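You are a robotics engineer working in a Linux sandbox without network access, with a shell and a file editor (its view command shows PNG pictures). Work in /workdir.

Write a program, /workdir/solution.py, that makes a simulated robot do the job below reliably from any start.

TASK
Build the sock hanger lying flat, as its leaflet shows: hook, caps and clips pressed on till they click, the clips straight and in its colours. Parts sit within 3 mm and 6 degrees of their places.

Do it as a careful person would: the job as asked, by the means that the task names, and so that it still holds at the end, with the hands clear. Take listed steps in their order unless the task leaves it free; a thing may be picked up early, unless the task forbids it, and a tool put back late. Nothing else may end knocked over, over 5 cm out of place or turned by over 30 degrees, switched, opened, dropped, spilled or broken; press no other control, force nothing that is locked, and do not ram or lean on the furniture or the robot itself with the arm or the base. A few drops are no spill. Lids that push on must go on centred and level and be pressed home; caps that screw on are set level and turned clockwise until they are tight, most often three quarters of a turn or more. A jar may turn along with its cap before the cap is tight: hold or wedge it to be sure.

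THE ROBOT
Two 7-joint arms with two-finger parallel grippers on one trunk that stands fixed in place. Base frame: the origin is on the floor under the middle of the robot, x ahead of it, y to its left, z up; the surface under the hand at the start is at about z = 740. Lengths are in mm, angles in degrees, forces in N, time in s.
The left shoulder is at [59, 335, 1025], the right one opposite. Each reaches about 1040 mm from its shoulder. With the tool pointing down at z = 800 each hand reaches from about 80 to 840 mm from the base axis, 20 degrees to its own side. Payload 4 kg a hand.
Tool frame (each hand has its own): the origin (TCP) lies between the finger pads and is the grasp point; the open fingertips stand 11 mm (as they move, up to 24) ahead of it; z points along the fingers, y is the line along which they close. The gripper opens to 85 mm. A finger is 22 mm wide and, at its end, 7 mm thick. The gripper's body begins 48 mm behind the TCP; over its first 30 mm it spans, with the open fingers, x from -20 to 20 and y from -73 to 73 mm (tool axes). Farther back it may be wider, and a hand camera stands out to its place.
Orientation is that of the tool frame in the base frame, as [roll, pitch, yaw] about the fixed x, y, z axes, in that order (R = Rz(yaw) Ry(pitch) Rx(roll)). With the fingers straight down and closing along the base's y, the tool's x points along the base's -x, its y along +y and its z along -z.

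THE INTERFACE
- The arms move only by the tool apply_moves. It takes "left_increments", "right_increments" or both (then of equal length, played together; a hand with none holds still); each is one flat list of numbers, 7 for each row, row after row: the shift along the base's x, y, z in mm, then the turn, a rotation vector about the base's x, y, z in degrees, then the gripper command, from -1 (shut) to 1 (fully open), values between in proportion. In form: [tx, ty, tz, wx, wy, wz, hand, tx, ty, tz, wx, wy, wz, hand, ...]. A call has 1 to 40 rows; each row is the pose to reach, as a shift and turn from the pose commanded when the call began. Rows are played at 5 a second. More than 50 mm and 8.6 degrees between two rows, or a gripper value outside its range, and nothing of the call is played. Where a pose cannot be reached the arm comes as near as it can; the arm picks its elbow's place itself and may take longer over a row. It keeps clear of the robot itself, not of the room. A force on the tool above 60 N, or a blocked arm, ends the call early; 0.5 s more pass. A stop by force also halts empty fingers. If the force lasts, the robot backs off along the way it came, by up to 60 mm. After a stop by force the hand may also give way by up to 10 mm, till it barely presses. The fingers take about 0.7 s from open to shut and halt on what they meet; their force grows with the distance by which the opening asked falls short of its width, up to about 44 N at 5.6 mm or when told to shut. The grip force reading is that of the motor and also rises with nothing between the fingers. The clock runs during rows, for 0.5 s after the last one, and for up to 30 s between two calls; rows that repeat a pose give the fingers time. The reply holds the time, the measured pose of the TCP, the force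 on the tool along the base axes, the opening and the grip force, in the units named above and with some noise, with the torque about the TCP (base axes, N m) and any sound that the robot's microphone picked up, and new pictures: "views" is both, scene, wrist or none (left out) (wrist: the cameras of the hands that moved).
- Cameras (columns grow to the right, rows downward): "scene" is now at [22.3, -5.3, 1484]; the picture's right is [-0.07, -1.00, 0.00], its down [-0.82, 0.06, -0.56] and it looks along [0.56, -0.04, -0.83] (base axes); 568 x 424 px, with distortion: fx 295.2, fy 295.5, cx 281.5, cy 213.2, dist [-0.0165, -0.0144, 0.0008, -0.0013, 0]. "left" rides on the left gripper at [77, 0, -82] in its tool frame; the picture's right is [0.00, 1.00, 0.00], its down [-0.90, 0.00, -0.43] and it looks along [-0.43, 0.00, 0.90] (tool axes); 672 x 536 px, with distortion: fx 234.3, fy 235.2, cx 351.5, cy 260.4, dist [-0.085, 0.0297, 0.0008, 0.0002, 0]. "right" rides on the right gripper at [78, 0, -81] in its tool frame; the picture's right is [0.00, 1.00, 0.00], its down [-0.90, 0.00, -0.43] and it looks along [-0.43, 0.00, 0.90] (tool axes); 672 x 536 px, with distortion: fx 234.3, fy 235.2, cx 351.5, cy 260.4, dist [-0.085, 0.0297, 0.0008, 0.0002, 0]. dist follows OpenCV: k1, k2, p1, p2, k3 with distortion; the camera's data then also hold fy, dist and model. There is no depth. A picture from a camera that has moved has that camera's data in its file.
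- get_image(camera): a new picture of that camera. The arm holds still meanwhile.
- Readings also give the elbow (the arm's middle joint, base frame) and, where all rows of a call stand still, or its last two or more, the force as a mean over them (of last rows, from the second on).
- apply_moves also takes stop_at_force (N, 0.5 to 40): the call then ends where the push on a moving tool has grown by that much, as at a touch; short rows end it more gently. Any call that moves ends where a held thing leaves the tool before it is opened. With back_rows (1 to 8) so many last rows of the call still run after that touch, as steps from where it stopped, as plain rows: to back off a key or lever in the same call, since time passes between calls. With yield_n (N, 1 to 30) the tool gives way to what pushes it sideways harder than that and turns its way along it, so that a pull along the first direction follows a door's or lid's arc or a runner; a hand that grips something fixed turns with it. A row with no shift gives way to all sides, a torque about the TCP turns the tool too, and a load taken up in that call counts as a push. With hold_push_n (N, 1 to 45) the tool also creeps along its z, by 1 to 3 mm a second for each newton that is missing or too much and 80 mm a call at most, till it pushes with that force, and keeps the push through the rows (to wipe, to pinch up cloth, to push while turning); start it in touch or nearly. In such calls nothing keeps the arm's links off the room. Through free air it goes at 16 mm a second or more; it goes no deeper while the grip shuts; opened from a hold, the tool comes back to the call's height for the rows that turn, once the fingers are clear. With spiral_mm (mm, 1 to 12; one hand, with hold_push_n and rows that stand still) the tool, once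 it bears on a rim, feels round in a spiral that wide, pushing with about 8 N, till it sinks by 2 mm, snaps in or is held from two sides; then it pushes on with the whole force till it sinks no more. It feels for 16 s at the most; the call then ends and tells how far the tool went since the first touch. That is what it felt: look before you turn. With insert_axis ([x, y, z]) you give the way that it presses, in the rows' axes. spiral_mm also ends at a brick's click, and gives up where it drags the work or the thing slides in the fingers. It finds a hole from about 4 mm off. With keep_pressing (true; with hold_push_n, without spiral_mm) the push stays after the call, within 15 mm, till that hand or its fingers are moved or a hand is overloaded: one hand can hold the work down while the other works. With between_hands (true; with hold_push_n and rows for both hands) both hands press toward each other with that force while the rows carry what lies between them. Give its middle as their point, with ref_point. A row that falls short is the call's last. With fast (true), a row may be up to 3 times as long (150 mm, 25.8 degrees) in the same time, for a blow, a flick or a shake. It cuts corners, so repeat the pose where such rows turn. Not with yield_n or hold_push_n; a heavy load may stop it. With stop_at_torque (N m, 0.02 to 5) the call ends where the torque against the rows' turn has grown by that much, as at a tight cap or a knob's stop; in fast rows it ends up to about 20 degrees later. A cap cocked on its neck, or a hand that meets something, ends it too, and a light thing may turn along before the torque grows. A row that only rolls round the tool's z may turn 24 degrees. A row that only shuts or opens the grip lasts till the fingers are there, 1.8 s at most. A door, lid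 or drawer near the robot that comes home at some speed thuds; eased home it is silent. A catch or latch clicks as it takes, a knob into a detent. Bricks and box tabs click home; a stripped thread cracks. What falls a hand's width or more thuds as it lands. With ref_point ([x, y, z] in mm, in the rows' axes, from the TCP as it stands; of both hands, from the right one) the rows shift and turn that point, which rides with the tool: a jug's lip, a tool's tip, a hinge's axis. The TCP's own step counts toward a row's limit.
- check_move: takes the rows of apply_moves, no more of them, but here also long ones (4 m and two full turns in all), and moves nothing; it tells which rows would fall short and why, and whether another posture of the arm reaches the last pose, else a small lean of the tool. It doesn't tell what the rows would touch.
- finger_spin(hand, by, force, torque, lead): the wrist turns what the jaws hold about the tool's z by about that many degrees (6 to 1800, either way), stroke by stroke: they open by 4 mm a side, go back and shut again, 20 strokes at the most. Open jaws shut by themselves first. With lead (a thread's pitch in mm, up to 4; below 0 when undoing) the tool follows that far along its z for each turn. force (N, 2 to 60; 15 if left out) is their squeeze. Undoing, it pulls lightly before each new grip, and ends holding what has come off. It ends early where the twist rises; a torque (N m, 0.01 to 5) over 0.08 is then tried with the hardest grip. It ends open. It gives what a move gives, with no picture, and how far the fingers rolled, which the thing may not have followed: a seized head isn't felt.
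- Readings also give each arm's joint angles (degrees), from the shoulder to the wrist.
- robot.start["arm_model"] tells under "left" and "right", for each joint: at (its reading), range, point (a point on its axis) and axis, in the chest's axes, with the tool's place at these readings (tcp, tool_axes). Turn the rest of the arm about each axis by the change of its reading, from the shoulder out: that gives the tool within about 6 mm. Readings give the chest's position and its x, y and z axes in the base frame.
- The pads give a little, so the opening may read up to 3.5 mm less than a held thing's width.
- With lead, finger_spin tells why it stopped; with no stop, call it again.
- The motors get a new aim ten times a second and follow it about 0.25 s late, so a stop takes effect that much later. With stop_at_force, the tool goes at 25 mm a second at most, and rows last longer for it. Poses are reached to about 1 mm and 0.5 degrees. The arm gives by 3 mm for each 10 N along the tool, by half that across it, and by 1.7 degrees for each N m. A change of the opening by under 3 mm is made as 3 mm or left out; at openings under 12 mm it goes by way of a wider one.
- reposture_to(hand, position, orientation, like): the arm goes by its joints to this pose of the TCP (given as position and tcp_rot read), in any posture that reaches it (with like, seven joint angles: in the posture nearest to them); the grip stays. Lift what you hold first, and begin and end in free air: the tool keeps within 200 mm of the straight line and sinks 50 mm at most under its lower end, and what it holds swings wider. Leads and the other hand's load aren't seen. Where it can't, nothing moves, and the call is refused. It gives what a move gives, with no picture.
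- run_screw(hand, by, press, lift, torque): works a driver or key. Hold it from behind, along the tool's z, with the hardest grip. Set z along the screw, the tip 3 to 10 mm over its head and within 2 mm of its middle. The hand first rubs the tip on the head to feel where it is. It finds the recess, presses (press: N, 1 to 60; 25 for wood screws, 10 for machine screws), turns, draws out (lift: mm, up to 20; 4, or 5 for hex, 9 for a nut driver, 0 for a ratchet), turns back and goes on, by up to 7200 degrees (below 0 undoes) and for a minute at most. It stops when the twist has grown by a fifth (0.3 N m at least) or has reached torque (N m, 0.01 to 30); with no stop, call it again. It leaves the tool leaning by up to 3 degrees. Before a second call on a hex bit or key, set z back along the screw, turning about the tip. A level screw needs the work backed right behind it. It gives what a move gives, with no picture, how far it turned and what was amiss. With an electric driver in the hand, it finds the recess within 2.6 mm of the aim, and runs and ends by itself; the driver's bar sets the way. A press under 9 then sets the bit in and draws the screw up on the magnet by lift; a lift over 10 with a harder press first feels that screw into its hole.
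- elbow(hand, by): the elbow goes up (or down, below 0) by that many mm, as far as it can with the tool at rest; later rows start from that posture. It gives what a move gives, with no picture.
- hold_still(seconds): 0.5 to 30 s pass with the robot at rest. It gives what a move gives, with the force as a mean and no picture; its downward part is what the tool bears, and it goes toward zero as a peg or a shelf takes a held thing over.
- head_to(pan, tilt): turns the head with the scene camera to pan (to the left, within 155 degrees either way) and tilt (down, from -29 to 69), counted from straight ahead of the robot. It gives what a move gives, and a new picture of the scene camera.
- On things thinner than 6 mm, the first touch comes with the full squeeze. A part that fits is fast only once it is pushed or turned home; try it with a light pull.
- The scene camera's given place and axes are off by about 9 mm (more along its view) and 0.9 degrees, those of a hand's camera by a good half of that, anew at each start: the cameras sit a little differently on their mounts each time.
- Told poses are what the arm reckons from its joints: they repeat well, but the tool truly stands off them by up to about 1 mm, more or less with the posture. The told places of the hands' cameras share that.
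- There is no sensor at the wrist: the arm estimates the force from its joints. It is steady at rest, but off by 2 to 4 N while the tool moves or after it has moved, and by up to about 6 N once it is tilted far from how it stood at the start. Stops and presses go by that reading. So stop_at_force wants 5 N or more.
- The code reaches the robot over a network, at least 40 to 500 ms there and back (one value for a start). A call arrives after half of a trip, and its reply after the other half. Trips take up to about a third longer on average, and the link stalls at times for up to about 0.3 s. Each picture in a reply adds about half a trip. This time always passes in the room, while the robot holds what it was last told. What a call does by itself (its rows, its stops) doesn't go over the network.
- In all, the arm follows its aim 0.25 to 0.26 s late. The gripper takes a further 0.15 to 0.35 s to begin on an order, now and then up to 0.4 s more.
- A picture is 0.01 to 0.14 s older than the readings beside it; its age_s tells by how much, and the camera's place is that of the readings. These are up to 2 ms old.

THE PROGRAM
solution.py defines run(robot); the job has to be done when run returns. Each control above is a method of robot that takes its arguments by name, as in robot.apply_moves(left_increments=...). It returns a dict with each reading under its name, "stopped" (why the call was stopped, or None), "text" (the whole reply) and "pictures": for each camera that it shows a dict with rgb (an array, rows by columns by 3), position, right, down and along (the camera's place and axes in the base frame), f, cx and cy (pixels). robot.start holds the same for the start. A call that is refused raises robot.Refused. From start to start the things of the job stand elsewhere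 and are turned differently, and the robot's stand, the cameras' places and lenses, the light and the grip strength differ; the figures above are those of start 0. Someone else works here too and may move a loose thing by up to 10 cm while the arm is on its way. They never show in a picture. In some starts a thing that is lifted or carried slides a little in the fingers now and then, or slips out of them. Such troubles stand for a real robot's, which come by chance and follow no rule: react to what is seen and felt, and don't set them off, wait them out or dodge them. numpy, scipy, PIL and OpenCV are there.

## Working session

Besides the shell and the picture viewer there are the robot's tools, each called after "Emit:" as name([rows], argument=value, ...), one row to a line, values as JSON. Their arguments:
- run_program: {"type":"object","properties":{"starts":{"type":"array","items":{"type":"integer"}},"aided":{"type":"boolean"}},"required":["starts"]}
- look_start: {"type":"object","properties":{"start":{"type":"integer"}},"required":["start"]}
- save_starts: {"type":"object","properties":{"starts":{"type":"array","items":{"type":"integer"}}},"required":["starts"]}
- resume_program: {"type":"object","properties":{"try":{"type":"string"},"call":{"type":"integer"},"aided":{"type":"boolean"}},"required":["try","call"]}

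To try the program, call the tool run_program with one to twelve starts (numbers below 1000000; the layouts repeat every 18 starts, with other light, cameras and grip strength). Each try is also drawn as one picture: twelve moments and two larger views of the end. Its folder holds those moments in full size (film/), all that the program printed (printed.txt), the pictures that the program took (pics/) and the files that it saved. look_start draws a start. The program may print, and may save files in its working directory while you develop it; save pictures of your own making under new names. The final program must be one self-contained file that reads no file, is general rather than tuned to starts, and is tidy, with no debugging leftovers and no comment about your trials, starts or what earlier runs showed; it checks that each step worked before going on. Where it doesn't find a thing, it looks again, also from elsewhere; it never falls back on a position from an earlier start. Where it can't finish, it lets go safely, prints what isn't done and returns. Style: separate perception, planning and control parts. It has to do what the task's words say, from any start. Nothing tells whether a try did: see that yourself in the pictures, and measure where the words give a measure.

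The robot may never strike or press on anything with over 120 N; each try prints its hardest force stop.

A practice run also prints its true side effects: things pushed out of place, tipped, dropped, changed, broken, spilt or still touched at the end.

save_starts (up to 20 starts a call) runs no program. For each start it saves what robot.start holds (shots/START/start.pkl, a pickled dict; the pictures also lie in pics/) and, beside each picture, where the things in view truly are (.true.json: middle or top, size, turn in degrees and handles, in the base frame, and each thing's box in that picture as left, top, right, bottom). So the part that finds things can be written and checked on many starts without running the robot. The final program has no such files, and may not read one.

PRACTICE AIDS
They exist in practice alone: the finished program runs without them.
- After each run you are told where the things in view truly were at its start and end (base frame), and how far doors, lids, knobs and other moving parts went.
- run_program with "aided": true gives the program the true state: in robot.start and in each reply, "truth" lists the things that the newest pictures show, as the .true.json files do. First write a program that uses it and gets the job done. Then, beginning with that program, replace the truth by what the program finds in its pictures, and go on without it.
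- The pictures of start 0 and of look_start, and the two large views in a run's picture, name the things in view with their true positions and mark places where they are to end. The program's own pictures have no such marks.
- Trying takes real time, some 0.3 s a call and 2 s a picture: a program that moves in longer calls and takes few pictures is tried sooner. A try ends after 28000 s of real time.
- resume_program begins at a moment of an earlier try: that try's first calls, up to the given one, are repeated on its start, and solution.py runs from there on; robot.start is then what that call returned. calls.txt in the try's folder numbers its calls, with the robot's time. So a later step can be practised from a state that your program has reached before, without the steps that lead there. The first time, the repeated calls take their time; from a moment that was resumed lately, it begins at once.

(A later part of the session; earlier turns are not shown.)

View /workdir/runs/086_start203/film.png

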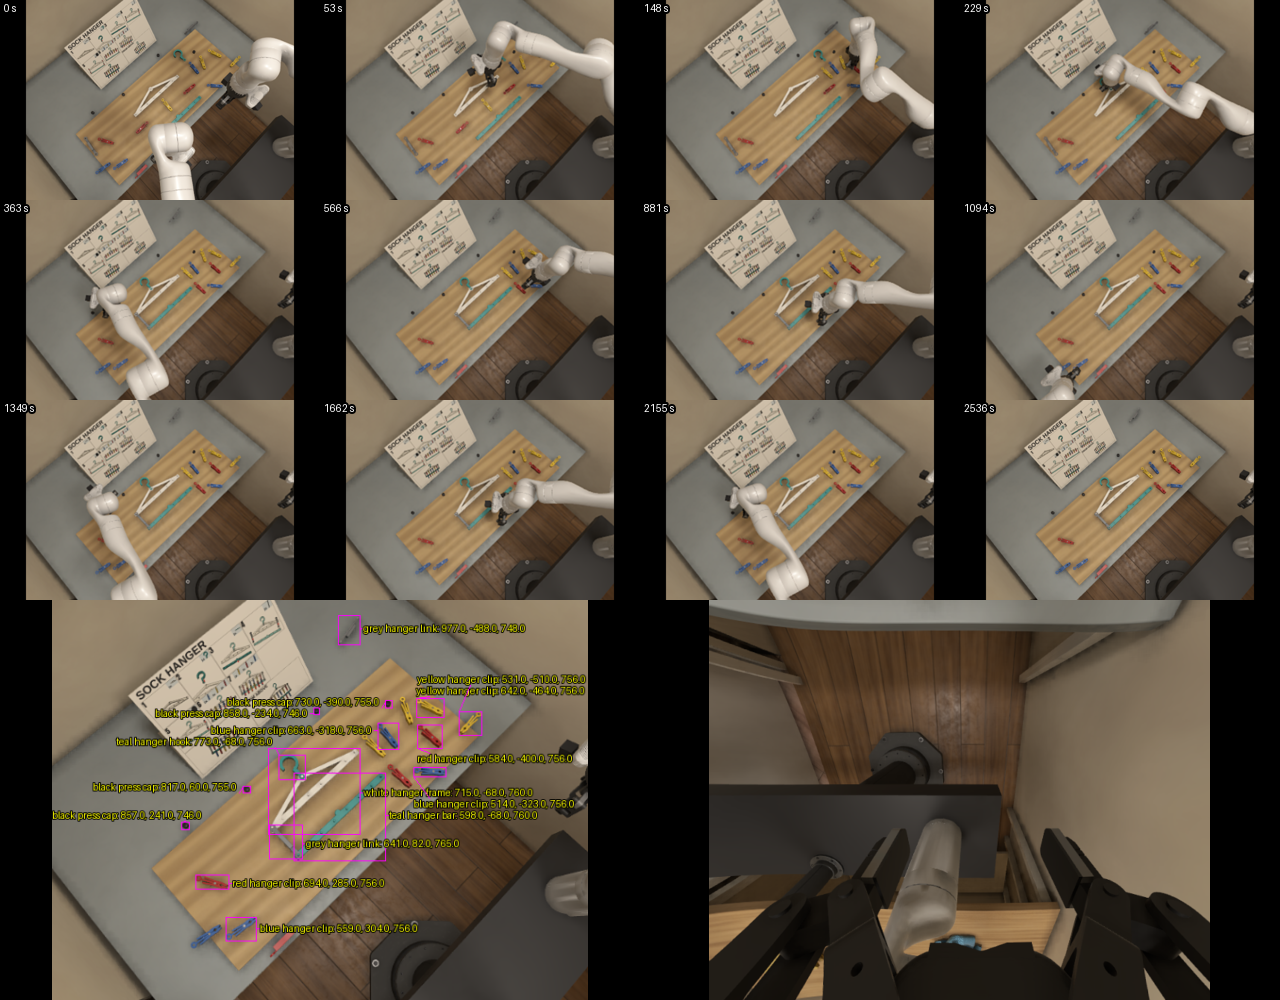

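```bash
cd /workdir && cat src/64_handler.py
```

```text
# ======================================================================================
# Control: handling the parts
# ======================================================================================

PIN_DEPTH = 8.0  # how far a part goes down its pin


class Handler:
    """Picks parts up, lays them down, mounts and straightens them with the working arm."""

    def __init__(self, arms, scene):
        self.arms, self.scene = arms, scene

    @property
    def arm(self):
        return self.arms.working

    def rise(self):
        self.arm.move(self.arm.raised(self.arm.pose, self.scene.level), row_shift=15)

    def check_load(self, view):
        """Sees how the held part really lies in the fingers. Returns whether that is plain."""
        arm = self.arm
        part = find_held(view, arm.held)
        if part.score > 0.45:
            arm.grasp.grip = inverse(arm.pose) @ part.pose
        return part.score > 0.45

    def grip(self, grasp):
        """Comes down round a part and shuts the fingers on it."""
        arm, part, above = self.arm, grasp.part, shift(z=24 + grasp.sink) @ grasp.tool
        arm.opening = grasp.opening
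        arm.go(arm.raised(above, self.scene.level), above, then=[grasp.tool])
        if part.failures < 2 and not is_still_there(arm.look(), part):
            raise Trouble(f'the {part.name} has moved')
        short = arm.lower(shift(z=grasp.sink) @ grasp.tool, 4)
        if short > 2:  # the force reading errs in motion, so a touch counts only if it comes again
            arm.move(shift(z=4) @ arm.pose)
            short = arm.lower(shift(z=grasp.sink) @ grasp.tool, 2)
        if short < 2 and grasp.sink > 0.5:
            arm.set_opening(grasp.width + SNUG_GAP)
            short = arm.lower(grasp.tool, 2) / 2
        if short > 2:
            raise Trouble(f'the fingers met something at the {part.name}')
        arm.set_opening(0)
        if not grasp.holds(arm.width) or arm.width > grasp.opening - 2:
            raise Trouble(f'the fingers missed the {part.name}')

    def pick(self, grasp):
        arm, scene, part = self.arm, self.scene, grasp.part
        part.misses, part.tried = part.misses + 1, (*part.tried, grasp.tool)
        self.grip(grasp)
        missed_by = inverse(grasp.tool) @ arm.pose
        grasp.grip = shift(0, missed_by[1, 3], 0) @ inverse(missed_by) @ grasp.grip
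        if part.kind not in FACES and scene.relief(scene.built()).crowds(part):
            self.ease_off_work(grasp)
        arm.grasp = grasp
        scene.take(part)
        arm.move(shift(z=8) @ arm.pose, arm.raised(arm.pose, scene.level), row_shift=20)

    def ease_off_work(self, grasp):
        """Lifts a part that lies by the hanger a little, and puts it back if the hanger comes along."""
        arm, scene, part, start = self.arm, self.scene, grasp.part, self.arm.pose
        arm.move(shift(z=20) @ start, row_shift=5)
        if scene.work_lies_still(arm.look(), replace(part, pose=arm.pose @ grasp.grip)):
            return
        arm.lower(start, 3)
        self.let_go()
        if part.slot:  # it was pressed home, though not heard
            scene.fill(part.slot, part)
        raise Trouble(f'the {part.name} is caught on the hanger')

    def nudge(self, plan):
        """Slides a part along under the shut fingertips."""
        arm, part, above = self.arm, plan.part, shift(z=14) @ plan.tool
        part.nudges, part.misses, self.scene.fresh = part.nudges + 1, 0, []
        arm.opening = 0
        arm.go(arm.raised(above, self.scene.level), above, then=[plan.tool])
        if arm.lower(shift(z=-12) @ plan.tool, 2) > 1:
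            arm.play(arm.rows([arm.pose, shift(*plan.stroke) @ arm.pose], 4), hold_push_n=TOUCH_FORCE)
            part.pose = shift(*plan.stroke) @ part.pose
        self.rise()

    def move_work(self, plan):
        """Lifts the hanger off whatever lies within it, and sets it down elsewhere."""
        arm, scene, lift = self.arm, self.scene, shift(z=REMOVAL_HEIGHT)
        start, goal = plan.grasp.tool, plan.motion @ plan.grasp.tool
        arm.go(lift @ start, then=[start, lift @ start, lift @ goal, goal])
        self.grip(plan.grasp)
        arm.move(lift @ start, lift @ goal, shift(z=20) @ goal, row_shift=12)
        arm.lower(goal, 3)
        for rail in scene.rails:
            rail.pose = plan.motion @ rail.pose
        for part in scene.loose:
            part.misses = part.nudges = part.failures = 0
        self.let_go()

    def let_go(self, gap=RELEASE_GAP):
        """Opens the fingers a little, and draws them back and up; one that lies under the part slides out level."""
        arm = self.arm
        arm.set_opening(arm.width + gap)
        arm.grasp = None
        backward = -arm.pose[:3, 2]
        if lies_sideways(arm.pose):
            goals = [shift(z=2.5) @ arm.pose, shift(*26 * backward[:2], 4) @ arm.pose]
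        else:
            goals = [shift(*22 * backward if backward[2] < 0.85 else 14 * UP) @ arm.pose]
        arm.move(*goals, arm.raised(goals[-1], self.scene.level), row_shift=15)

    def lay_down(self, target):
        """Carries the held part to a pose on the board and lets it go there."""
        arm, scene, grasp = self.arm, self.scene, self.arm.grasp
        part, handling, tool = grasp.part, grasp.handling, target @ inverse(grasp.grip)
        over, landed = arm.raised(tool, scene.level), handling.landing(part.kind, target, scene.level)
        if over[2, 3] > arm.pose[2, 3] + 12:
            arm.try_going(at_height(arm.pose, over[2, 3]))
        arm.go(over, then=[tool])
        view = arm.look()
        self.check_load(view)
        part.pose = arm.held.pose
        scene.observe(view, apply(landed, MIDDLES[part.kind]), 100, arm.held)
        if scene.obstacles(part).space(apply(landed, CLOUDS[part.kind])).min() < 3:
            raise Trouble(f'something lies where the {part.name} was to go')
        tool = let_go_at(grasp, target, scene.level) @ inverse(grasp.grip)
        arm.move(shift(z=22) @ tool)
        arm.lower(shift(z=-5 * lies_sideways(tool)) @ tool, 4)
        part.pose, part.rest = handling.landing(part.kind, arm.held.pose, scene.level), handling.rest
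        part.doubted = False
        scene.loose.append(part)
        scene.fresh, scene.passed_on = [], part
        self.let_go(handling.gap)

    def thread(self, start, goal, tries):
        """Lowers an eye from just above its pin to well down it. Returns whether it went on."""
        arm, search = self.arm, PinSearch()
        for _ in range(tries):
            offset = shift(*search.next_offset())
            arm.settle(offset @ start)
            if arm.lower(offset @ goal, 1.5) < 0.62 * (start[2, 3] - goal[2, 3] - 3):
                return True
            search.missed(place_of(arm.pose) - place_of(start))
            arm.move(shift(z=start[2, 3] - arm.pose[2, 3] + 1) @ arm.pose)
        return False

    def thread_link(self, slot, tries):
        """Tilts the link onto the bar's pin first, then draws the bar along till the frame's pin fits too."""
        arm, scene = self.arm, self.scene
        seat, tool = scene.place(slot), inverse(arm.grasp.grip)
        pin = apply(scene.bar.pose, [0, slot.seat[1, 3], END_PIN_TOP])
        tilted = turn(z=heading(seat)) @ turn(y=-5) @ shift(RAIL_SPACING / 2)
        start, goal = (shift(*pin + height * UP) @ tilted @ tool for height in (3, -5.5))
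        arm.move(shift(z=6) @ start, row_shift=20)
        if not self.thread(start, goal, tries):
            return False
        pin = apply(seat, [-RAIL_SPACING / 2, 0, pin[2] - seat[2, 3] - 5.5])
        if not self.thread(shift(*pin) @ tilted @ tool, shift(z=0.5) @ seat @ tool, 2 * tries):
            return False
        arm.lower(at_height(arm.pose, (seat @ tool)[2, 3]), 1.5)
        return True

    def bring_onto_pin(self, slot):
        """Holds the part beside its pin, sees where both are, and threads it."""
        arm, scene, intended = self.arm, self.scene, self.arm.grasp.grip
        rails = [scene.frame, scene.bar] if slot.kind == 'link' else [scene.rail(slot.base)]
        for tries in (3, 5, 8):
            hover = hover_pose(slot, scene.place(slot)) @ inverse(arm.grasp.grip)
            arm.go(arm.raised(hover, scene.level), hover, then=[scene.place(slot) @ inverse(arm.grasp.grip)])
            view = arm.look()
            if not self.check_load(view) or slope(inverse(intended) @ arm.grasp.grip) > MOST_SAG[slot.kind]:
                raise Trouble(f'the part for {slot.name} is held badly')
            if min([scene.track(view, rail, arm.held) for rail in rails]) < 0.5:
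                raise Trouble('the work has moved')
            seat = scene.place(slot) @ inverse(arm.grasp.grip)
            lowest = shift(z=4 if slot.kind == 'hook' else 0) @ seat
            if headroom(scene.obstacles(None), lowest, hand_points(arm.width, arm.width + RELEASE_GAP, -1)) < 0:
                raise Trouble(f'the fingers have no room at {slot.name}')
            if slot.kind == 'link':
                done = self.thread_link(slot, tries)
            else:
                arm.move(at_height(seat, hover[2, 3]), row_shift=20)
                done = self.thread(shift(z=PIN_DEPTH + 3) @ seat, seat, tries)
            if done:
                return
            self.rise()
        raise Trouble(f"the pin for {slot.name} wasn't found")

    def look_at_seat(self, slot):
        """A picture of the part under the hand, and how that lies in its place: None if it isn't seen there."""
        self.arm.set_opening(FULL_OPENING)
        view = self.arm.look()
        if self.scene.track(view, self.scene.rail(slot.base)) < 0.5:
            raise Trouble('the work has moved')
        return view, self.scene.seat_error(view, slot)

    def hover_over(self, slot, holds):
        """Brings either hand over a part. Returns the first of the holds that it can take from there."""
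        scene = self.scene
        relief = scene.relief([part for part in scene.others(None) if part.slot is not slot])
        for hold, arm in itertools.product(holds, self.arms):
            tool, straight = scene.swung(slot) @ hold.tool, scene.place(slot) @ hold.tool
            if headroom(relief, tool, hand_points(hold.opening, hold.opening, 1)) > 0 and arm.reach.allows(tool, 30):
                if self.arms.use(arm.side).try_going(arm.raised(tool, scene.level), then=[tool, straight]):
                    return hold
        raise Trouble(f'neither hand gets at {slot.name}')

    def press_with_fingertips(self, slot):
        """Presses a part that sits on its pin with the shut fingertips. It swivels only till then."""
        while True:
            hold = self.hover_over(slot, pressing_holds(slot.kind))
            error = self.look_at_seat(slot)[1]
            if error is None or np.hypot(*error[:2, 3]) > 3:
                raise Trouble(f"the part for {slot.name} isn't on its pin")
            if slot.kind == 'cap' or abs(slot.askew) < STRAIGHT[slot.kind] or slot.turns >= MOST_TURNS:
                break
            self.straighten(slot)
        arm, place = self.arm, self.scene.swung(slot)
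        arm.clicked = False
        arm.set_opening(0)
        arm.settle(shift(z=12) @ place @ hold.tool)
        if arm.lower(shift(z=-3) @ place @ hold.tool, 1.5) < 7:
            arm.press(apply(place, hold.point))

    def straighten(self, slot):
        """Grips a part that sits on its pin as it lies, and turns it straight."""
        scene, slot.turns = self.scene, slot.turns + 1
        hold = self.hover_over(slot, squaring_holds(slot.kind))
        self.look_at_seat(slot)
        arm, tool = self.arm, scene.swung(slot) @ hold.tool
        arm.set_opening(hold.opening)
        arm.settle(shift(z=18) @ tool)
        if arm.lower(tool, 3) > 2:
            raise Trouble(f'the fingers met something at {slot.name}')
        arm.set_opening(0)
        arm.move(at_height(scene.place(slot) @ hold.tool, arm.pose[2, 3]), row_shift=3)
        slot.askew = 0.0
        if slot.kind == 'link':
            scene.bar.pose = scene.place(scene.slot_of('bar'))
        self.let_go()

    def press_home(self, part):
        """Presses a part that sits on its pin till it clicks, and checks it."""
        slot, part.presses = part.slot, part.presses + 1
        self.press_with_fingertips(slot)
        if not self.arm.clicked:
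            raise Trouble(f"{slot.name} didn't click")
        self.scene.fill(slot, part)
        self.rise()
        self.look_at_seat(slot)

    def mount(self, slot):
        """Brings the held part onto its pin, presses it home and checks it."""
        arm, scene, part = self.arm, self.scene, self.arm.grasp.part
        arm.clicked = False
        self.bring_onto_pin(slot)
        if slot.kind in ('cap', 'clip'):
            arm.lower(at_height(arm.pose, (scene.place(slot) @ inverse(arm.grasp.grip))[2, 3] - 2), 1.5)
            arm.press((place_of(scene.place(slot)) + place_of(arm.pose)) / 2)
        part.pose, part.slot, slot.askew = scene.place(slot), slot, 0.0
        scene.loose.append(part)
        if arm.clicked:
            scene.fill(slot, part)
        self.let_go()
        if slot.kind == 'link':
            view, error = self.look_at_seat(slot)
            if not scene.lies_on_pins(view, slot, error):
                raise Trouble(f"{slot.name} doesn't lie on its pins")
            scene.fill(slot, part)
        elif slot.filled:
            self.look_at_seat(slot)
        else:
            self.press_home(part)

    def free_hand(self):
        """After trouble: lifts the hand clear, and finds out whether it still holds its part."""
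        arm, scene = self.arm, self.scene
        if arm.grasp:
            arm.set_opening(0)
        if arm.grasp and not arm.grasp.holds(arm.width):
            scene.loose += [scene.frame] * (arm.grasp.part is scene.frame)
            arm.grasp = None
        if not arm.grasp and arm.opening == 0 and arm.width > 2:
            arm.set_opening(arm.width + RELEASE_GAP)
        with suppress(Trouble):
            self.rise()

    def set_down(self):
        """Lowers whatever is held till it touches, and lets it go."""
        arm = self.arm
        if arm.grasp:
            underside = apply(arm.held.pose, HULLS[arm.held.kind])[:, 2].min()
            arm.lower(shift(z=self.scene.level - BOARD_THICKNESS - underside) @ arm.pose, 4)
            self.let_go()
```

```bash
cd /workdir && ls runs/086_start203/film; sed -n 135,290p runs/086_start203/calls.txt | awk '{printf "%s:%s:%s  ", $1,$2,$4}'; echo; ls runs/086_start203/pics | grep png | awk -F_ '$1<420' | sort -n | tr '\n' ' '; cat sheet.py; cat runs/086_start203/pics/107_right.json
```

```text
00_0s.png
01_53s.png
02_148s.png
03_229s.png
04_363s.png
05_566s.png
06_881s.png
07_1094s.png
08_1349s.png
09_1662s.png
10_2155s.png
11_2536s.png
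135:243.8:get_image  136:245.8:apply_moves  137:247.7:apply_moves  138:249.5:apply_moves  139:250.7:apply_moves  140:250.8:get_image  141:252.4:apply_moves  142:254.3:apply_moves  143:255.5:apply_moves  144:257.5:apply_moves  145:258.9:apply_moves  146:258.9:get_image  147:263.6:apply_moves  148:266.3:reposture_to  149:269.6:apply_moves  150:269.7:get_image  151:272.2:apply_moves  152:272.2:get_image  153:274.5:apply_moves  154:275.7:apply_moves  155:277.5:apply_moves  156:280.1:apply_moves  157:280.1:get_image  158:281.7:apply_moves  159:282.6:apply_moves  160:284.2:apply_moves  161:286.2:apply_moves  162:287.2:apply_moves  163:289.6:apply_moves  164:290.6:apply_moves  165:292.2:apply_moves  166:293.9:apply_moves  167:295.7:apply_moves  168:295.8:get_image  169:298.3:apply_moves  170:300.9:reposture_to  171:304.7:apply_moves  172:304.8:get_image  173:311.4:apply_moves  174:311.5:get_image  175:313.8:apply_moves  176:315.1:apply_moves  177:316.1:apply_moves  178:317.6:apply_moves  179:319.2:apply_moves  180:323.0:apply_moves  181:323.1:get_image  182:328.4:apply_moves  183:328.4:get_image  184:335.2:apply_moves  185:335.3:get_image  186:339.9:apply_moves  187:340.0:get_image  188:342.8:apply_moves  189:342.9:get_image  190:346.1:apply_moves  191:346.1:get_image  192:350.1:apply_moves  193:352.9:reposture_to  194:355.8:apply_moves  195:355.8:get_image  196:359.1:apply_moves  197:359.3:get_image  198:363.0:apply_moves  199:363.1:get_image  200:366.9:apply_moves  201:367.0:get_image  202:370.6:apply_moves  203:370.6:get_image  204:374.6:apply_moves  205:374.7:get_image  206:378.7:apply_moves  207:381.6:reposture_to  208:384.2:apply_moves  209:384.3:get_image  210:388.5:apply_moves  211:388.6:get_image  212:392.7:apply_moves  213:392.8:get_image  214:397.4:apply_moves  215:397.4:get_image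  216:401.3:apply_moves  217:401.3:get_image  218:405.5:apply_moves  219:405.6:get_image  220:408.5:apply_moves  221:411.6:apply_moves  222:411.7:get_image  223:416.4:apply_moves  224:416.4:get_image  225:423.9:apply_moves  226:424.0:get_image  227:429.6:apply_moves  228:429.7:get_image  229:432.9:apply_moves  230:433.0:get_image  231:436.6:apply_moves  232:436.7:get_image  233:441.3:apply_moves  234:443.9:reposture_to  235:446.6:apply_moves  236:446.7:get_image  237:450.1:apply_moves  238:450.2:get_image  239:453.6:apply_moves  240:453.7:get_image  241:457.9:apply_moves  242:457.9:get_image  243:461.7:apply_moves  244:461.8:get_image  245:465.8:apply_moves  246:465.9:get_image  247:470.1:apply_moves  248:472.7:reposture_to  249:475.2:apply_moves  250:475.3:get_image  251:479.6:apply_moves  252:479.7:get_image  253:484.3:apply_moves  254:484.4:get_image  255:488.7:apply_moves  256:488.7:get_image  257:492.8:apply_moves  258:492.9:get_image  259:497.5:apply_moves  260:497.6:get_image  261:500.5:apply_moves  262:503.7:apply_moves  263:503.7:get_image  264:508.6:apply_moves  265:508.7:get_image  266:514.9:apply_moves  267:515.0:get_image  268:520.2:apply_moves  269:520.2:get_image  270:523.3:apply_moves  271:523.4:get_image  272:526.8:apply_moves  273:526.9:get_image  274:531.1:apply_moves  275:534.4:reposture_to  276:537.1:apply_moves  277:537.2:get_image  278:540.7:apply_moves  279:540.8:get_image  280:544.5:apply_moves  281:544.5:get_image  282:548.8:apply_moves  283:548.9:get_image  284:552.6:apply_moves  285:552.7:get_image  286:556.7:apply_moves  287:556.8:get_image  288:561.2:apply_moves  289:563.9:reposture_to  290:566.5:apply_moves  
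000_left.png 000_right.png 000_scene.png 005_right.png 010_left.png 015_left.png 018_left.png 020_left.png 023_left.png 025_left.png 027_left.png 030_left.png 035_right.png 037_right.png 040_right.png 042_right.png 045_right.png 047_right.png 049_right.png 052_right.png 054_right.png 057_right.png 059_right.png 062_right.png 068_right.png 078_right.png 080_right.png 090_right.png 099_right.png 101_right.png 107_right.png 114_right.png 117_right.png 122_right.png 133_right.png 136_right.png 147_right.png 157_right.png 159_right.png 162_right.png 167_right.png 174_right.png 178_left.png 181_left.png 186_left.png 198_left.png 203_right.png 205_right.png 213_right.png 215_right.png 217_right.png 219_right.png 222_right.png 224_right.png 228_left.png 230_left.png 233_left.png 235_left.png 237_left.png 239_left.png 244_right.png 246_right.png 248_right.png 250_right.png 252_right.png 255_right.png 258_right.png 260_right.png 262_right.png 265_right.png 267_right.png 269_right.png 273_left.png 275_left.png 278_left.png 280_left.png 282_left.png 284_left.png 288_right.png 291_right.png 293_right.png 295_right.png 297_right.png 299_right.png 302_right.png 305_right.png 307_right.png 309_right.png 311_right.png 313_right.png 318_left.png 320_left.png 322_left.png 324_left.png 326_left.png 328_left.png 333_right.png 335_right.png 337_right.png 339_right.png 341_right.png 343_right.png 346_right.png 349_right.png 351_right.png 353_right.png 355_right.png 357_right.png 361_left.png 364_left.png 366_left.png 368_left.png 370_left.png 372_left.png 376_right.png 378_right.png 380_right.png 383_right.png 385_right.png 387_right.png 390_right.png 392_right.png 394_right.png 396_right.png 398_right.png 401_right.png 405_left.png 407_left.png 409_left.png 411_left.png 413_left.png 415_left.png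 import sys,glob,json,numpy as np,cv2
from PIL import Image
d=sorted(glob.glob(f'runs/*{sys.argv[2]}*'))[-1]; ims=[]; sc=float(sys.argv[3]); k=int(2.6/sc)
for n in sys.argv[4:]:
    f=glob.glob(f'{d}/pics/{int(n):03d}_*.png')[0]; p=json.load(open(f[:-4]+'.json'))
    im=cv2.resize(np.array(Image.open(f).convert('RGB')),None,fx=sc,fy=sc,interpolation=cv2.INTER_AREA)
    ims.append(cv2.putText(im,f.split('/')[-1][:-4]+' '+str(np.round(p['position']).astype(int)),(3,15),0,.5,(0,255,0),1))
ims+=[ims[0]*0]*(-len(ims)%k)
Image.fromarray(np.vstack([np.hstack(ims[i:i+k]) for i in range(0,len(ims),k)])).save('v/'+sys.argv[1])
{"position": [632.7, -256.3, 909.6], "right": [0.007, -1.0, -0.0013], "down": [-0.9552, -0.0071, 0.2958], "along": [-0.2958, -0.0007, -0.9552], "f": 234.3, "cx": 351.5, "cy": 260.4, "fy": 235.2, "dist": [-0.085, 0.0297, 0.0008, 0.0002, 0], "model": "radial", "age_s": 0.027}
```

```bash
cd /workdir && cat src/70_job.py src/62_scout.py
```

```text
# ======================================================================================
# Control: the job
# ======================================================================================

MOST_TROUBLES, MOST_STEPS, MOST_INSPECTIONS = 25, 250, 6
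BUILDING_SLACK = 4.0  # till the hanger is complete, its links may lie so many times more askew


class Builder:
    """Looks, plans and acts, one part at a time, till the hanger is built."""

    def __init__(self, robot, arms, scout):
        self.refusal, self.arms, self.scout, self.scene = robot.Refused, arms, scout, scout.scene
        self.planner = Planner(self.scene, {arm.side: arm.reach for arm in arms})
        self.handler = Handler(arms, self.scene)
        self.part = None  # the one being dealt with
        self.errors, self.inspections = None, 0  # how the parts of the built hanger lay when last seen

    def search(self, slots):
        names = {f'{slot.colour} {slot.kind}' for slot in slots}
        known = [part for part in self.scene.loose if part.name in names]
        for part in known:
            part.failures, part.misses = part.failures + 1, 0
        if not self.scout.search([part.middle for part in known],
                                 lambda: self.planner.next_plan(slots, self.arms.working.side)):
            raise Trouble(f'no {" or ".join(sorted(names))} can be found and taken')

    def advance(self, slots):
        """Takes one step toward filling the slots."""
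        scene, planner = self.scene, self.planner
        for part in scene.loose:
            if part.kind == slots[0].kind and part.kind in FACES and planner.in_place(part):
                self.part = part
                return scene.fill(slots[0], part) if part in scene.fresh else self.scout.look_at(part, part.yaw + 90)
        plan = planner.next_plan(slots, self.arms.working.side)
        if plan is None:
            return self.search(slots)
        if isinstance(plan, Removal):
            return self.move_work()
        link = planner.link_to_turn(BUILDING_SLACK)
        if link and isinstance(plan, Plan) and plan.slot:
            return self.square(link)
        self.part = plan.part
        if plan.side != self.arms.working.side or self.part not in scene.fresh:
            self.arms.use(plan.side)
            return self.scout.look_at(self.part, heading(plan.tool @ DOWN))
        if isinstance(plan, Nudge):
            return self.handler.nudge(plan)
        self.handler.pick(plan.grasp)
        return self.handler.mount(plan.slot) if plan.slot else self.handler.lay_down(plan.target)

    def move_work(self):
        """Takes the hanger to its new site, if a fresh look shows that to be clear."""
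        self.scout.review()
        self.scout.review_site(self.planner.site)
        plan = self.planner.make_room(both_sides(self.arms.working.side))
        if isinstance(plan, Removal):
            self.planner.site = None
            self.arms.use(plan.side)
            self.handler.move_work(plan)
            self.scout.review()

    def square(self, link):
        self.handler.straighten(link)
        self.scout.review()

    def touch_up(self):
        """Inspects the built hanger and squares it if need be. Returns whether nothing more is to be done."""
        self.errors = self.scout.inspect()
        link = self.planner.link_to_turn(1 + 0.25 * self.inspections)
        self.inspections += 1
        if link is None or self.inspections >= MOST_INSPECTIONS:
            return True
        self.square(link)
        return False

    def recover(self, attempt):
        """After trouble: lays down what is held, and looks again at all that may have changed."""
        scene, arm = self.scene, self.arms.working
        below = np.r_[arm.pose[:2, 3], scene.level]
        self.handler.free_hand()
        if attempt > 1:
            arm.go_upright(arm.reach.neutral)
        if attempt > 3:
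            self.handler.set_down()
        if arm.grasp:
            self.handler.lay_down(self.planner.resting_place(arm.grasp, arm.side))
        self.scout.review()
        self.arms.use(arm.side)
        self.scout.look_around(below, 230, 170)
        scene.fresh = []

    def step(self):
        """Does the next thing. Returns whether the job is finished."""
        self.part = self.planner.part_to_press()
        if self.part:
            self.handler.press_home(self.part)
            return False
        for rail in self.planner.strayed_rails():
            self.scene.loosen(rail)
        slots = self.scene.next_slots()
        if not slots:
            return self.touch_up()
        self.advance(slots)
        return False

    def build(self):
        troubles, in_a_row = 0, 0
        for _ in range(MOST_STEPS):
            try:
                if in_a_row:
                    self.recover(in_a_row)
                    in_a_row = 0
                if self.step():
                    return
            except (Trouble, self.refusal) as trouble:
                troubles, in_a_row = troubles + 1, in_a_row + 1
                print(f'Trouble: {trouble}')
                if troubles > MOST_TROUBLES:
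                    raise Trouble('too much went wrong') from trouble
                if self.part:
                    self.part.failures += 1
                    self.part.doubted = bool(self.arms.working.grasp) or self.part.failures > 1
                    self.part = None
        raise Trouble('the job makes no headway')

    def undone(self):
        if self.scene.next_slots():
            return [slot.name for slot in self.scene.slots if not slot.filled]
        if self.errors is None:
            return ['the final check']
        return [f'the straight seat of {slot.name}' for slot, error in self.errors.items() if not sits_well(error)]


def run(robot):
    arms = Arms(robot)
    scout = Scout(arms)
    try:
        scout.explore()
    except (Trouble, robot.Refused) as trouble:
        print(f'Stopped: {trouble}\nNot done: the whole hanger')
        return
    builder = Builder(robot, arms, scout)
    for stage in (builder.build, builder.handler.set_down, builder.handler.free_hand, arms.park):
        try:
            stage()
        except (Trouble, robot.Refused) as trouble:
            print(f'Stopped: {trouble}')
    undone = builder.undone()
    print('Not done: ' + ', '.join(undone) if undone else 'The sock hanger is built.')


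# ======================================================================================
# Control: taking the cameras to where they see what is needed
# ======================================================================================

INSPECTION_STOPS = np.array([[85, 0, 0], [-40, 85, 0], [-40, -85, 0], [-125, -85, 0], [-125, 85, 0]])  # frame's axes


class Scout:
    """Builds up the scene and keeps it up to date."""

    def __init__(self, arms):
        self.arms, self.scene, self.searches = arms, None, 0

    def view_of(self, point, gap, yaws=(0,), pitch=12.0, roll=0.0, ray=-27.0):
        """A picture of a point by the working hand, or None if it can't get there."""
        arm = self.arms.working
        arm.opening = FULL_OPENING
        for yaw in yaws:
            for pose in arm.reach.viewpoints(np.asarray(point, float), gap, yaw, pitch, roll, ray):
                if arm.try_going(arm.raised(pose, self.scene.level)):
                    return arm.look()
        return None

    def view_by_either(self, *arguments, **options):
        for arm in self.arms:
            self.arms.use(arm.side)
            view = self.view_of(*arguments, **options)
            if view:
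                return view
        return None

    def find_workplace(self):
        for ahead, pitch in ((380, 20), (460, 35), (420, 5)):
            views = []
            for arm in self.arms:
                arm.go_upright(shift(ahead, 280 * arm.reach.outward, 1000) @ tool_axes(0, pitch))
                views.append(arm.look())
            board = find_board(views)
            if board is None:
                continue
            for view in views:
                view.camera.cast = measure_cast(view, board)
            frame = find_rail(views, board, 'frame', 'white')
            if frame is not None:
                return Scene(board, 40.0, frame)
        raise Trouble('the board with the frame is nowhere to be seen')

    def survey(self, side):
        """Looks over one half of the table, and learns from the frame how that hand's camera sits."""
        scene, arm = self.scene, self.arms.use(side)
        outward, first_mount = arm.reach.outward, arm.camera.mount
        for _ in range(3):
            views = [self.view_of(apply(scene.board, [ahead, 280 * outward, 0]), 330, pitch=pitch, ray=-pitch)
                     for ahead, pitch in ((-30, 0), (70, 15))]
            views += [self.view_of(apply(scene.frame.pose, [25, 0, 10]), gap, [yaw * outward], 10, roll * outward, -10)
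                      for gap, yaw, roll in ((250, -70, 0), (250, 60, 0), (220, 0, -25), (160, 0, 0), (300, 0, 0))]
            views = [view for view in views if view]
            frame, found = calibrate(views, scene.frame.pose)
            if found > 0.8:
                arm.camera.calibrated = True
                scene.frame.pose = frame
                return views
            arm.camera.mount = first_mount
            frame = find_rail(views[-1:], scene.board, 'frame', 'white')
            scene.frame.pose = scene.frame.pose if frame is None else frame
        raise Trouble(f"the {side} camera's pictures of the frame don't agree")

    def read_leaflet(self):
        """Finds the leaflet and reads the clips' colours from it."""
        scene = self.scene
        for aside in (0, -120, 120):
            view = self.view_of(apply(scene.board, [190, aside, 0]), 260, pitch=18, ray=0)
            scene.leaflet = view and find_leaflet(view, scene.board)
            if scene.leaflet is None:
                continue
            self.arms.set_room(leaflet=scene.leaflet, leaflet_width=LEAFLET_WIDTH + 20)
            scene.observe(view, apply(scene.board, [190, aside, 0]), 250)
            plan = apply(scene.leaflet, on_leaflet(PLAN_MIDDLE, 30.0))
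            for arm, gap in itertools.product(self.arms, (180, 160, 200)):
                self.arms.use(arm.side)
                view = self.view_of(plan, gap, [heading(scene.leaflet)], pitch=20, ray=5)
                leaflet = view and find_leaflet(view, scene.board)
                colours = leaflet is not None and read_colours(view, leaflet)
                if colours:
                    return colours
        raise Trouble("the leaflet can't be read")

    def explore(self):
        """Finds the board, the leaflet and the parts."""
        scene = self.scene = self.find_workplace()
        self.arms.set_room(middle=scene.board[1, 3], half_width=TABLE_WIDTH / 2 - 10,
                           leaflet=scene.board @ shift(BOARD_DEPTH / 2 + 40, 0, -BOARD_THICKNESS))
        for arm, other in itertools.permutations(self.arms):
            arm.reach.set_room(other_hand=place_of(other.reach.parking) + [30, 0, 0])
        views, levels = [], []
        for side in SIDES:
            views += self.survey(side)
            levels.append(scene.frame.pose[2, 3] + FACE_SEEMS_LOWER)
        scene.board = level_fit(views, BOARD, 'wood', at_height(scene.board, np.mean(levels)), [10, 5, 3])[0]
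        scene.rim = find_rim(views, scene.board)
        scene.frame.pose = at_height(scene.frame.pose, scene.level)
        scene.steps = building_steps(*self.read_leaflet())
        for view in views:
            height = view.pose[2, 3] - scene.level
            if height > 270:
                scene.observe(view, place_of(view.pose), 0.95 * height)
        scene.fresh = []

    def look_around(self, point, gap, radius, yaw=0.0):
        """Brings what is known around a point up to date. Returns the picture, or None."""
        scene, view = self.scene, self.view_of(point, gap, yaw + np.array([0, 45, -45, 90, -90, 180]))
        if not view:
            return None
        if scene.relief(scene.built()).space(np.asarray(point)) < 25 and not scene.work_lies_still(view):
            raise Trouble('the work has moved')
        scene.observe(view, point, radius)
        return view

    def look_at(self, part, yaw):
        if part is self.scene.frame:
            self.review()
            self.scene.fresh = [part]
        elif not self.look_around(part.middle, 290 if part.kind == 'bar' else 185, 110, yaw):
            raise Trouble(f"the {part.name} can't be seen")

    def overviews(self, site):
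        """Pictures from above of the hanger's site, each from elsewhere, and the point that they look at."""
        middle = apply(site, [-40, 0, 0])
        for gap, yaw in ((290, 0), (350, 30), (350, -30)):
            view = self.view_by_either(middle, gap, [yaw, yaw + 45, yaw - 45], pitch=10, ray=-18)
            if view:
                yield view, middle

    def review(self):
        """Looks at the whole work. If it has left its site, it is sought all over the board."""
        scene = self.scene
        for site in [scene.frame.pose] + [scene.board @ shift(x, y) for y in (0, 250, -250) for x in (140, 0)]:
            for view, middle in self.overviews(site):
                if scene.locate_work(view):
                    if distance(scene.frame.pose, site) > 80:
                        raise Trouble('the work has moved far')
                    return scene.observe(view, middle, 240)
        raise Trouble("the work can't be found")

    def review_site(self, site):
        for view, middle in self.overviews(site):
            return self.scene.observe(view, middle, 240)
        raise Trouble("the new site can't be seen")

    def search(self, first_stops, is_enough):
        """Goes over the table, each time from elsewhere, till enough is known. Returns whether it is."""
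        self.searches, self.scene.mirages = self.searches + 1, []
        stops = [apply(self.scene.board, [x, y, 0]) for y in (0, 220, 440, -220, -440) for x in (-120, 20, 170)]
        for point in first_stops + stops:
            self.arms.use(nearer_side(point))
            self.look_around(point, 250 - 25 * (self.searches % 3), 170, yaw=40 * (self.searches % 3 - 1))
            if is_enough():
                return True
        return False

    def inspect(self):
        """Looks closely at the built hanger. Returns how each part lies in its place: None if it isn't seen there."""
        scene, errors, shears = self.scene, {}, []
        stops = apply(scene.frame.pose, INSPECTION_STOPS)
        nearest = {slot: np.argmin(np.linalg.norm(stops - apply(scene.place(slot), MIDDLES[slot.kind]), axis=1))
                   for slot in scene.slots if slot.kind not in FACES}
        for number, stop in enumerate(stops):
            view = self.view_by_either(stop, 200, heading(scene.frame.pose) + np.array([0, 30, -30]), ray=-12)
            slots = [slot for slot in nearest if nearest[slot] == number]
            found = {rail.kind: scene.track(view, rail) if view else 0.0 for rail in (scene.frame, scene.bar)}
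            if min(found[slot.base] for slot in slots) < 0.5:
                raise Trouble('the work has moved')
            if min(found.values()) > 0.7 and any(slot.kind == 'link' for slot in slots):
                shears.append(scene.offset(scene.bar))
            errors.update({slot: scene.seat_error(view, slot) for slot in slots})
        if not shears:
            raise Trouble("the bar and the frame can't be seen together")
        bar = scene.slot_of('bar')
        errors[bar] = halfway(shears[0], shears[-1])
        scene.bar.pose = scene.place(bar) @ errors[bar]
        return errors
```

```bash
cd /workdir && python3 sheet.py s203a.png 086_start203 0.85 203 205 213 215 217 219 222 224 255
```

```text
(no output)
```

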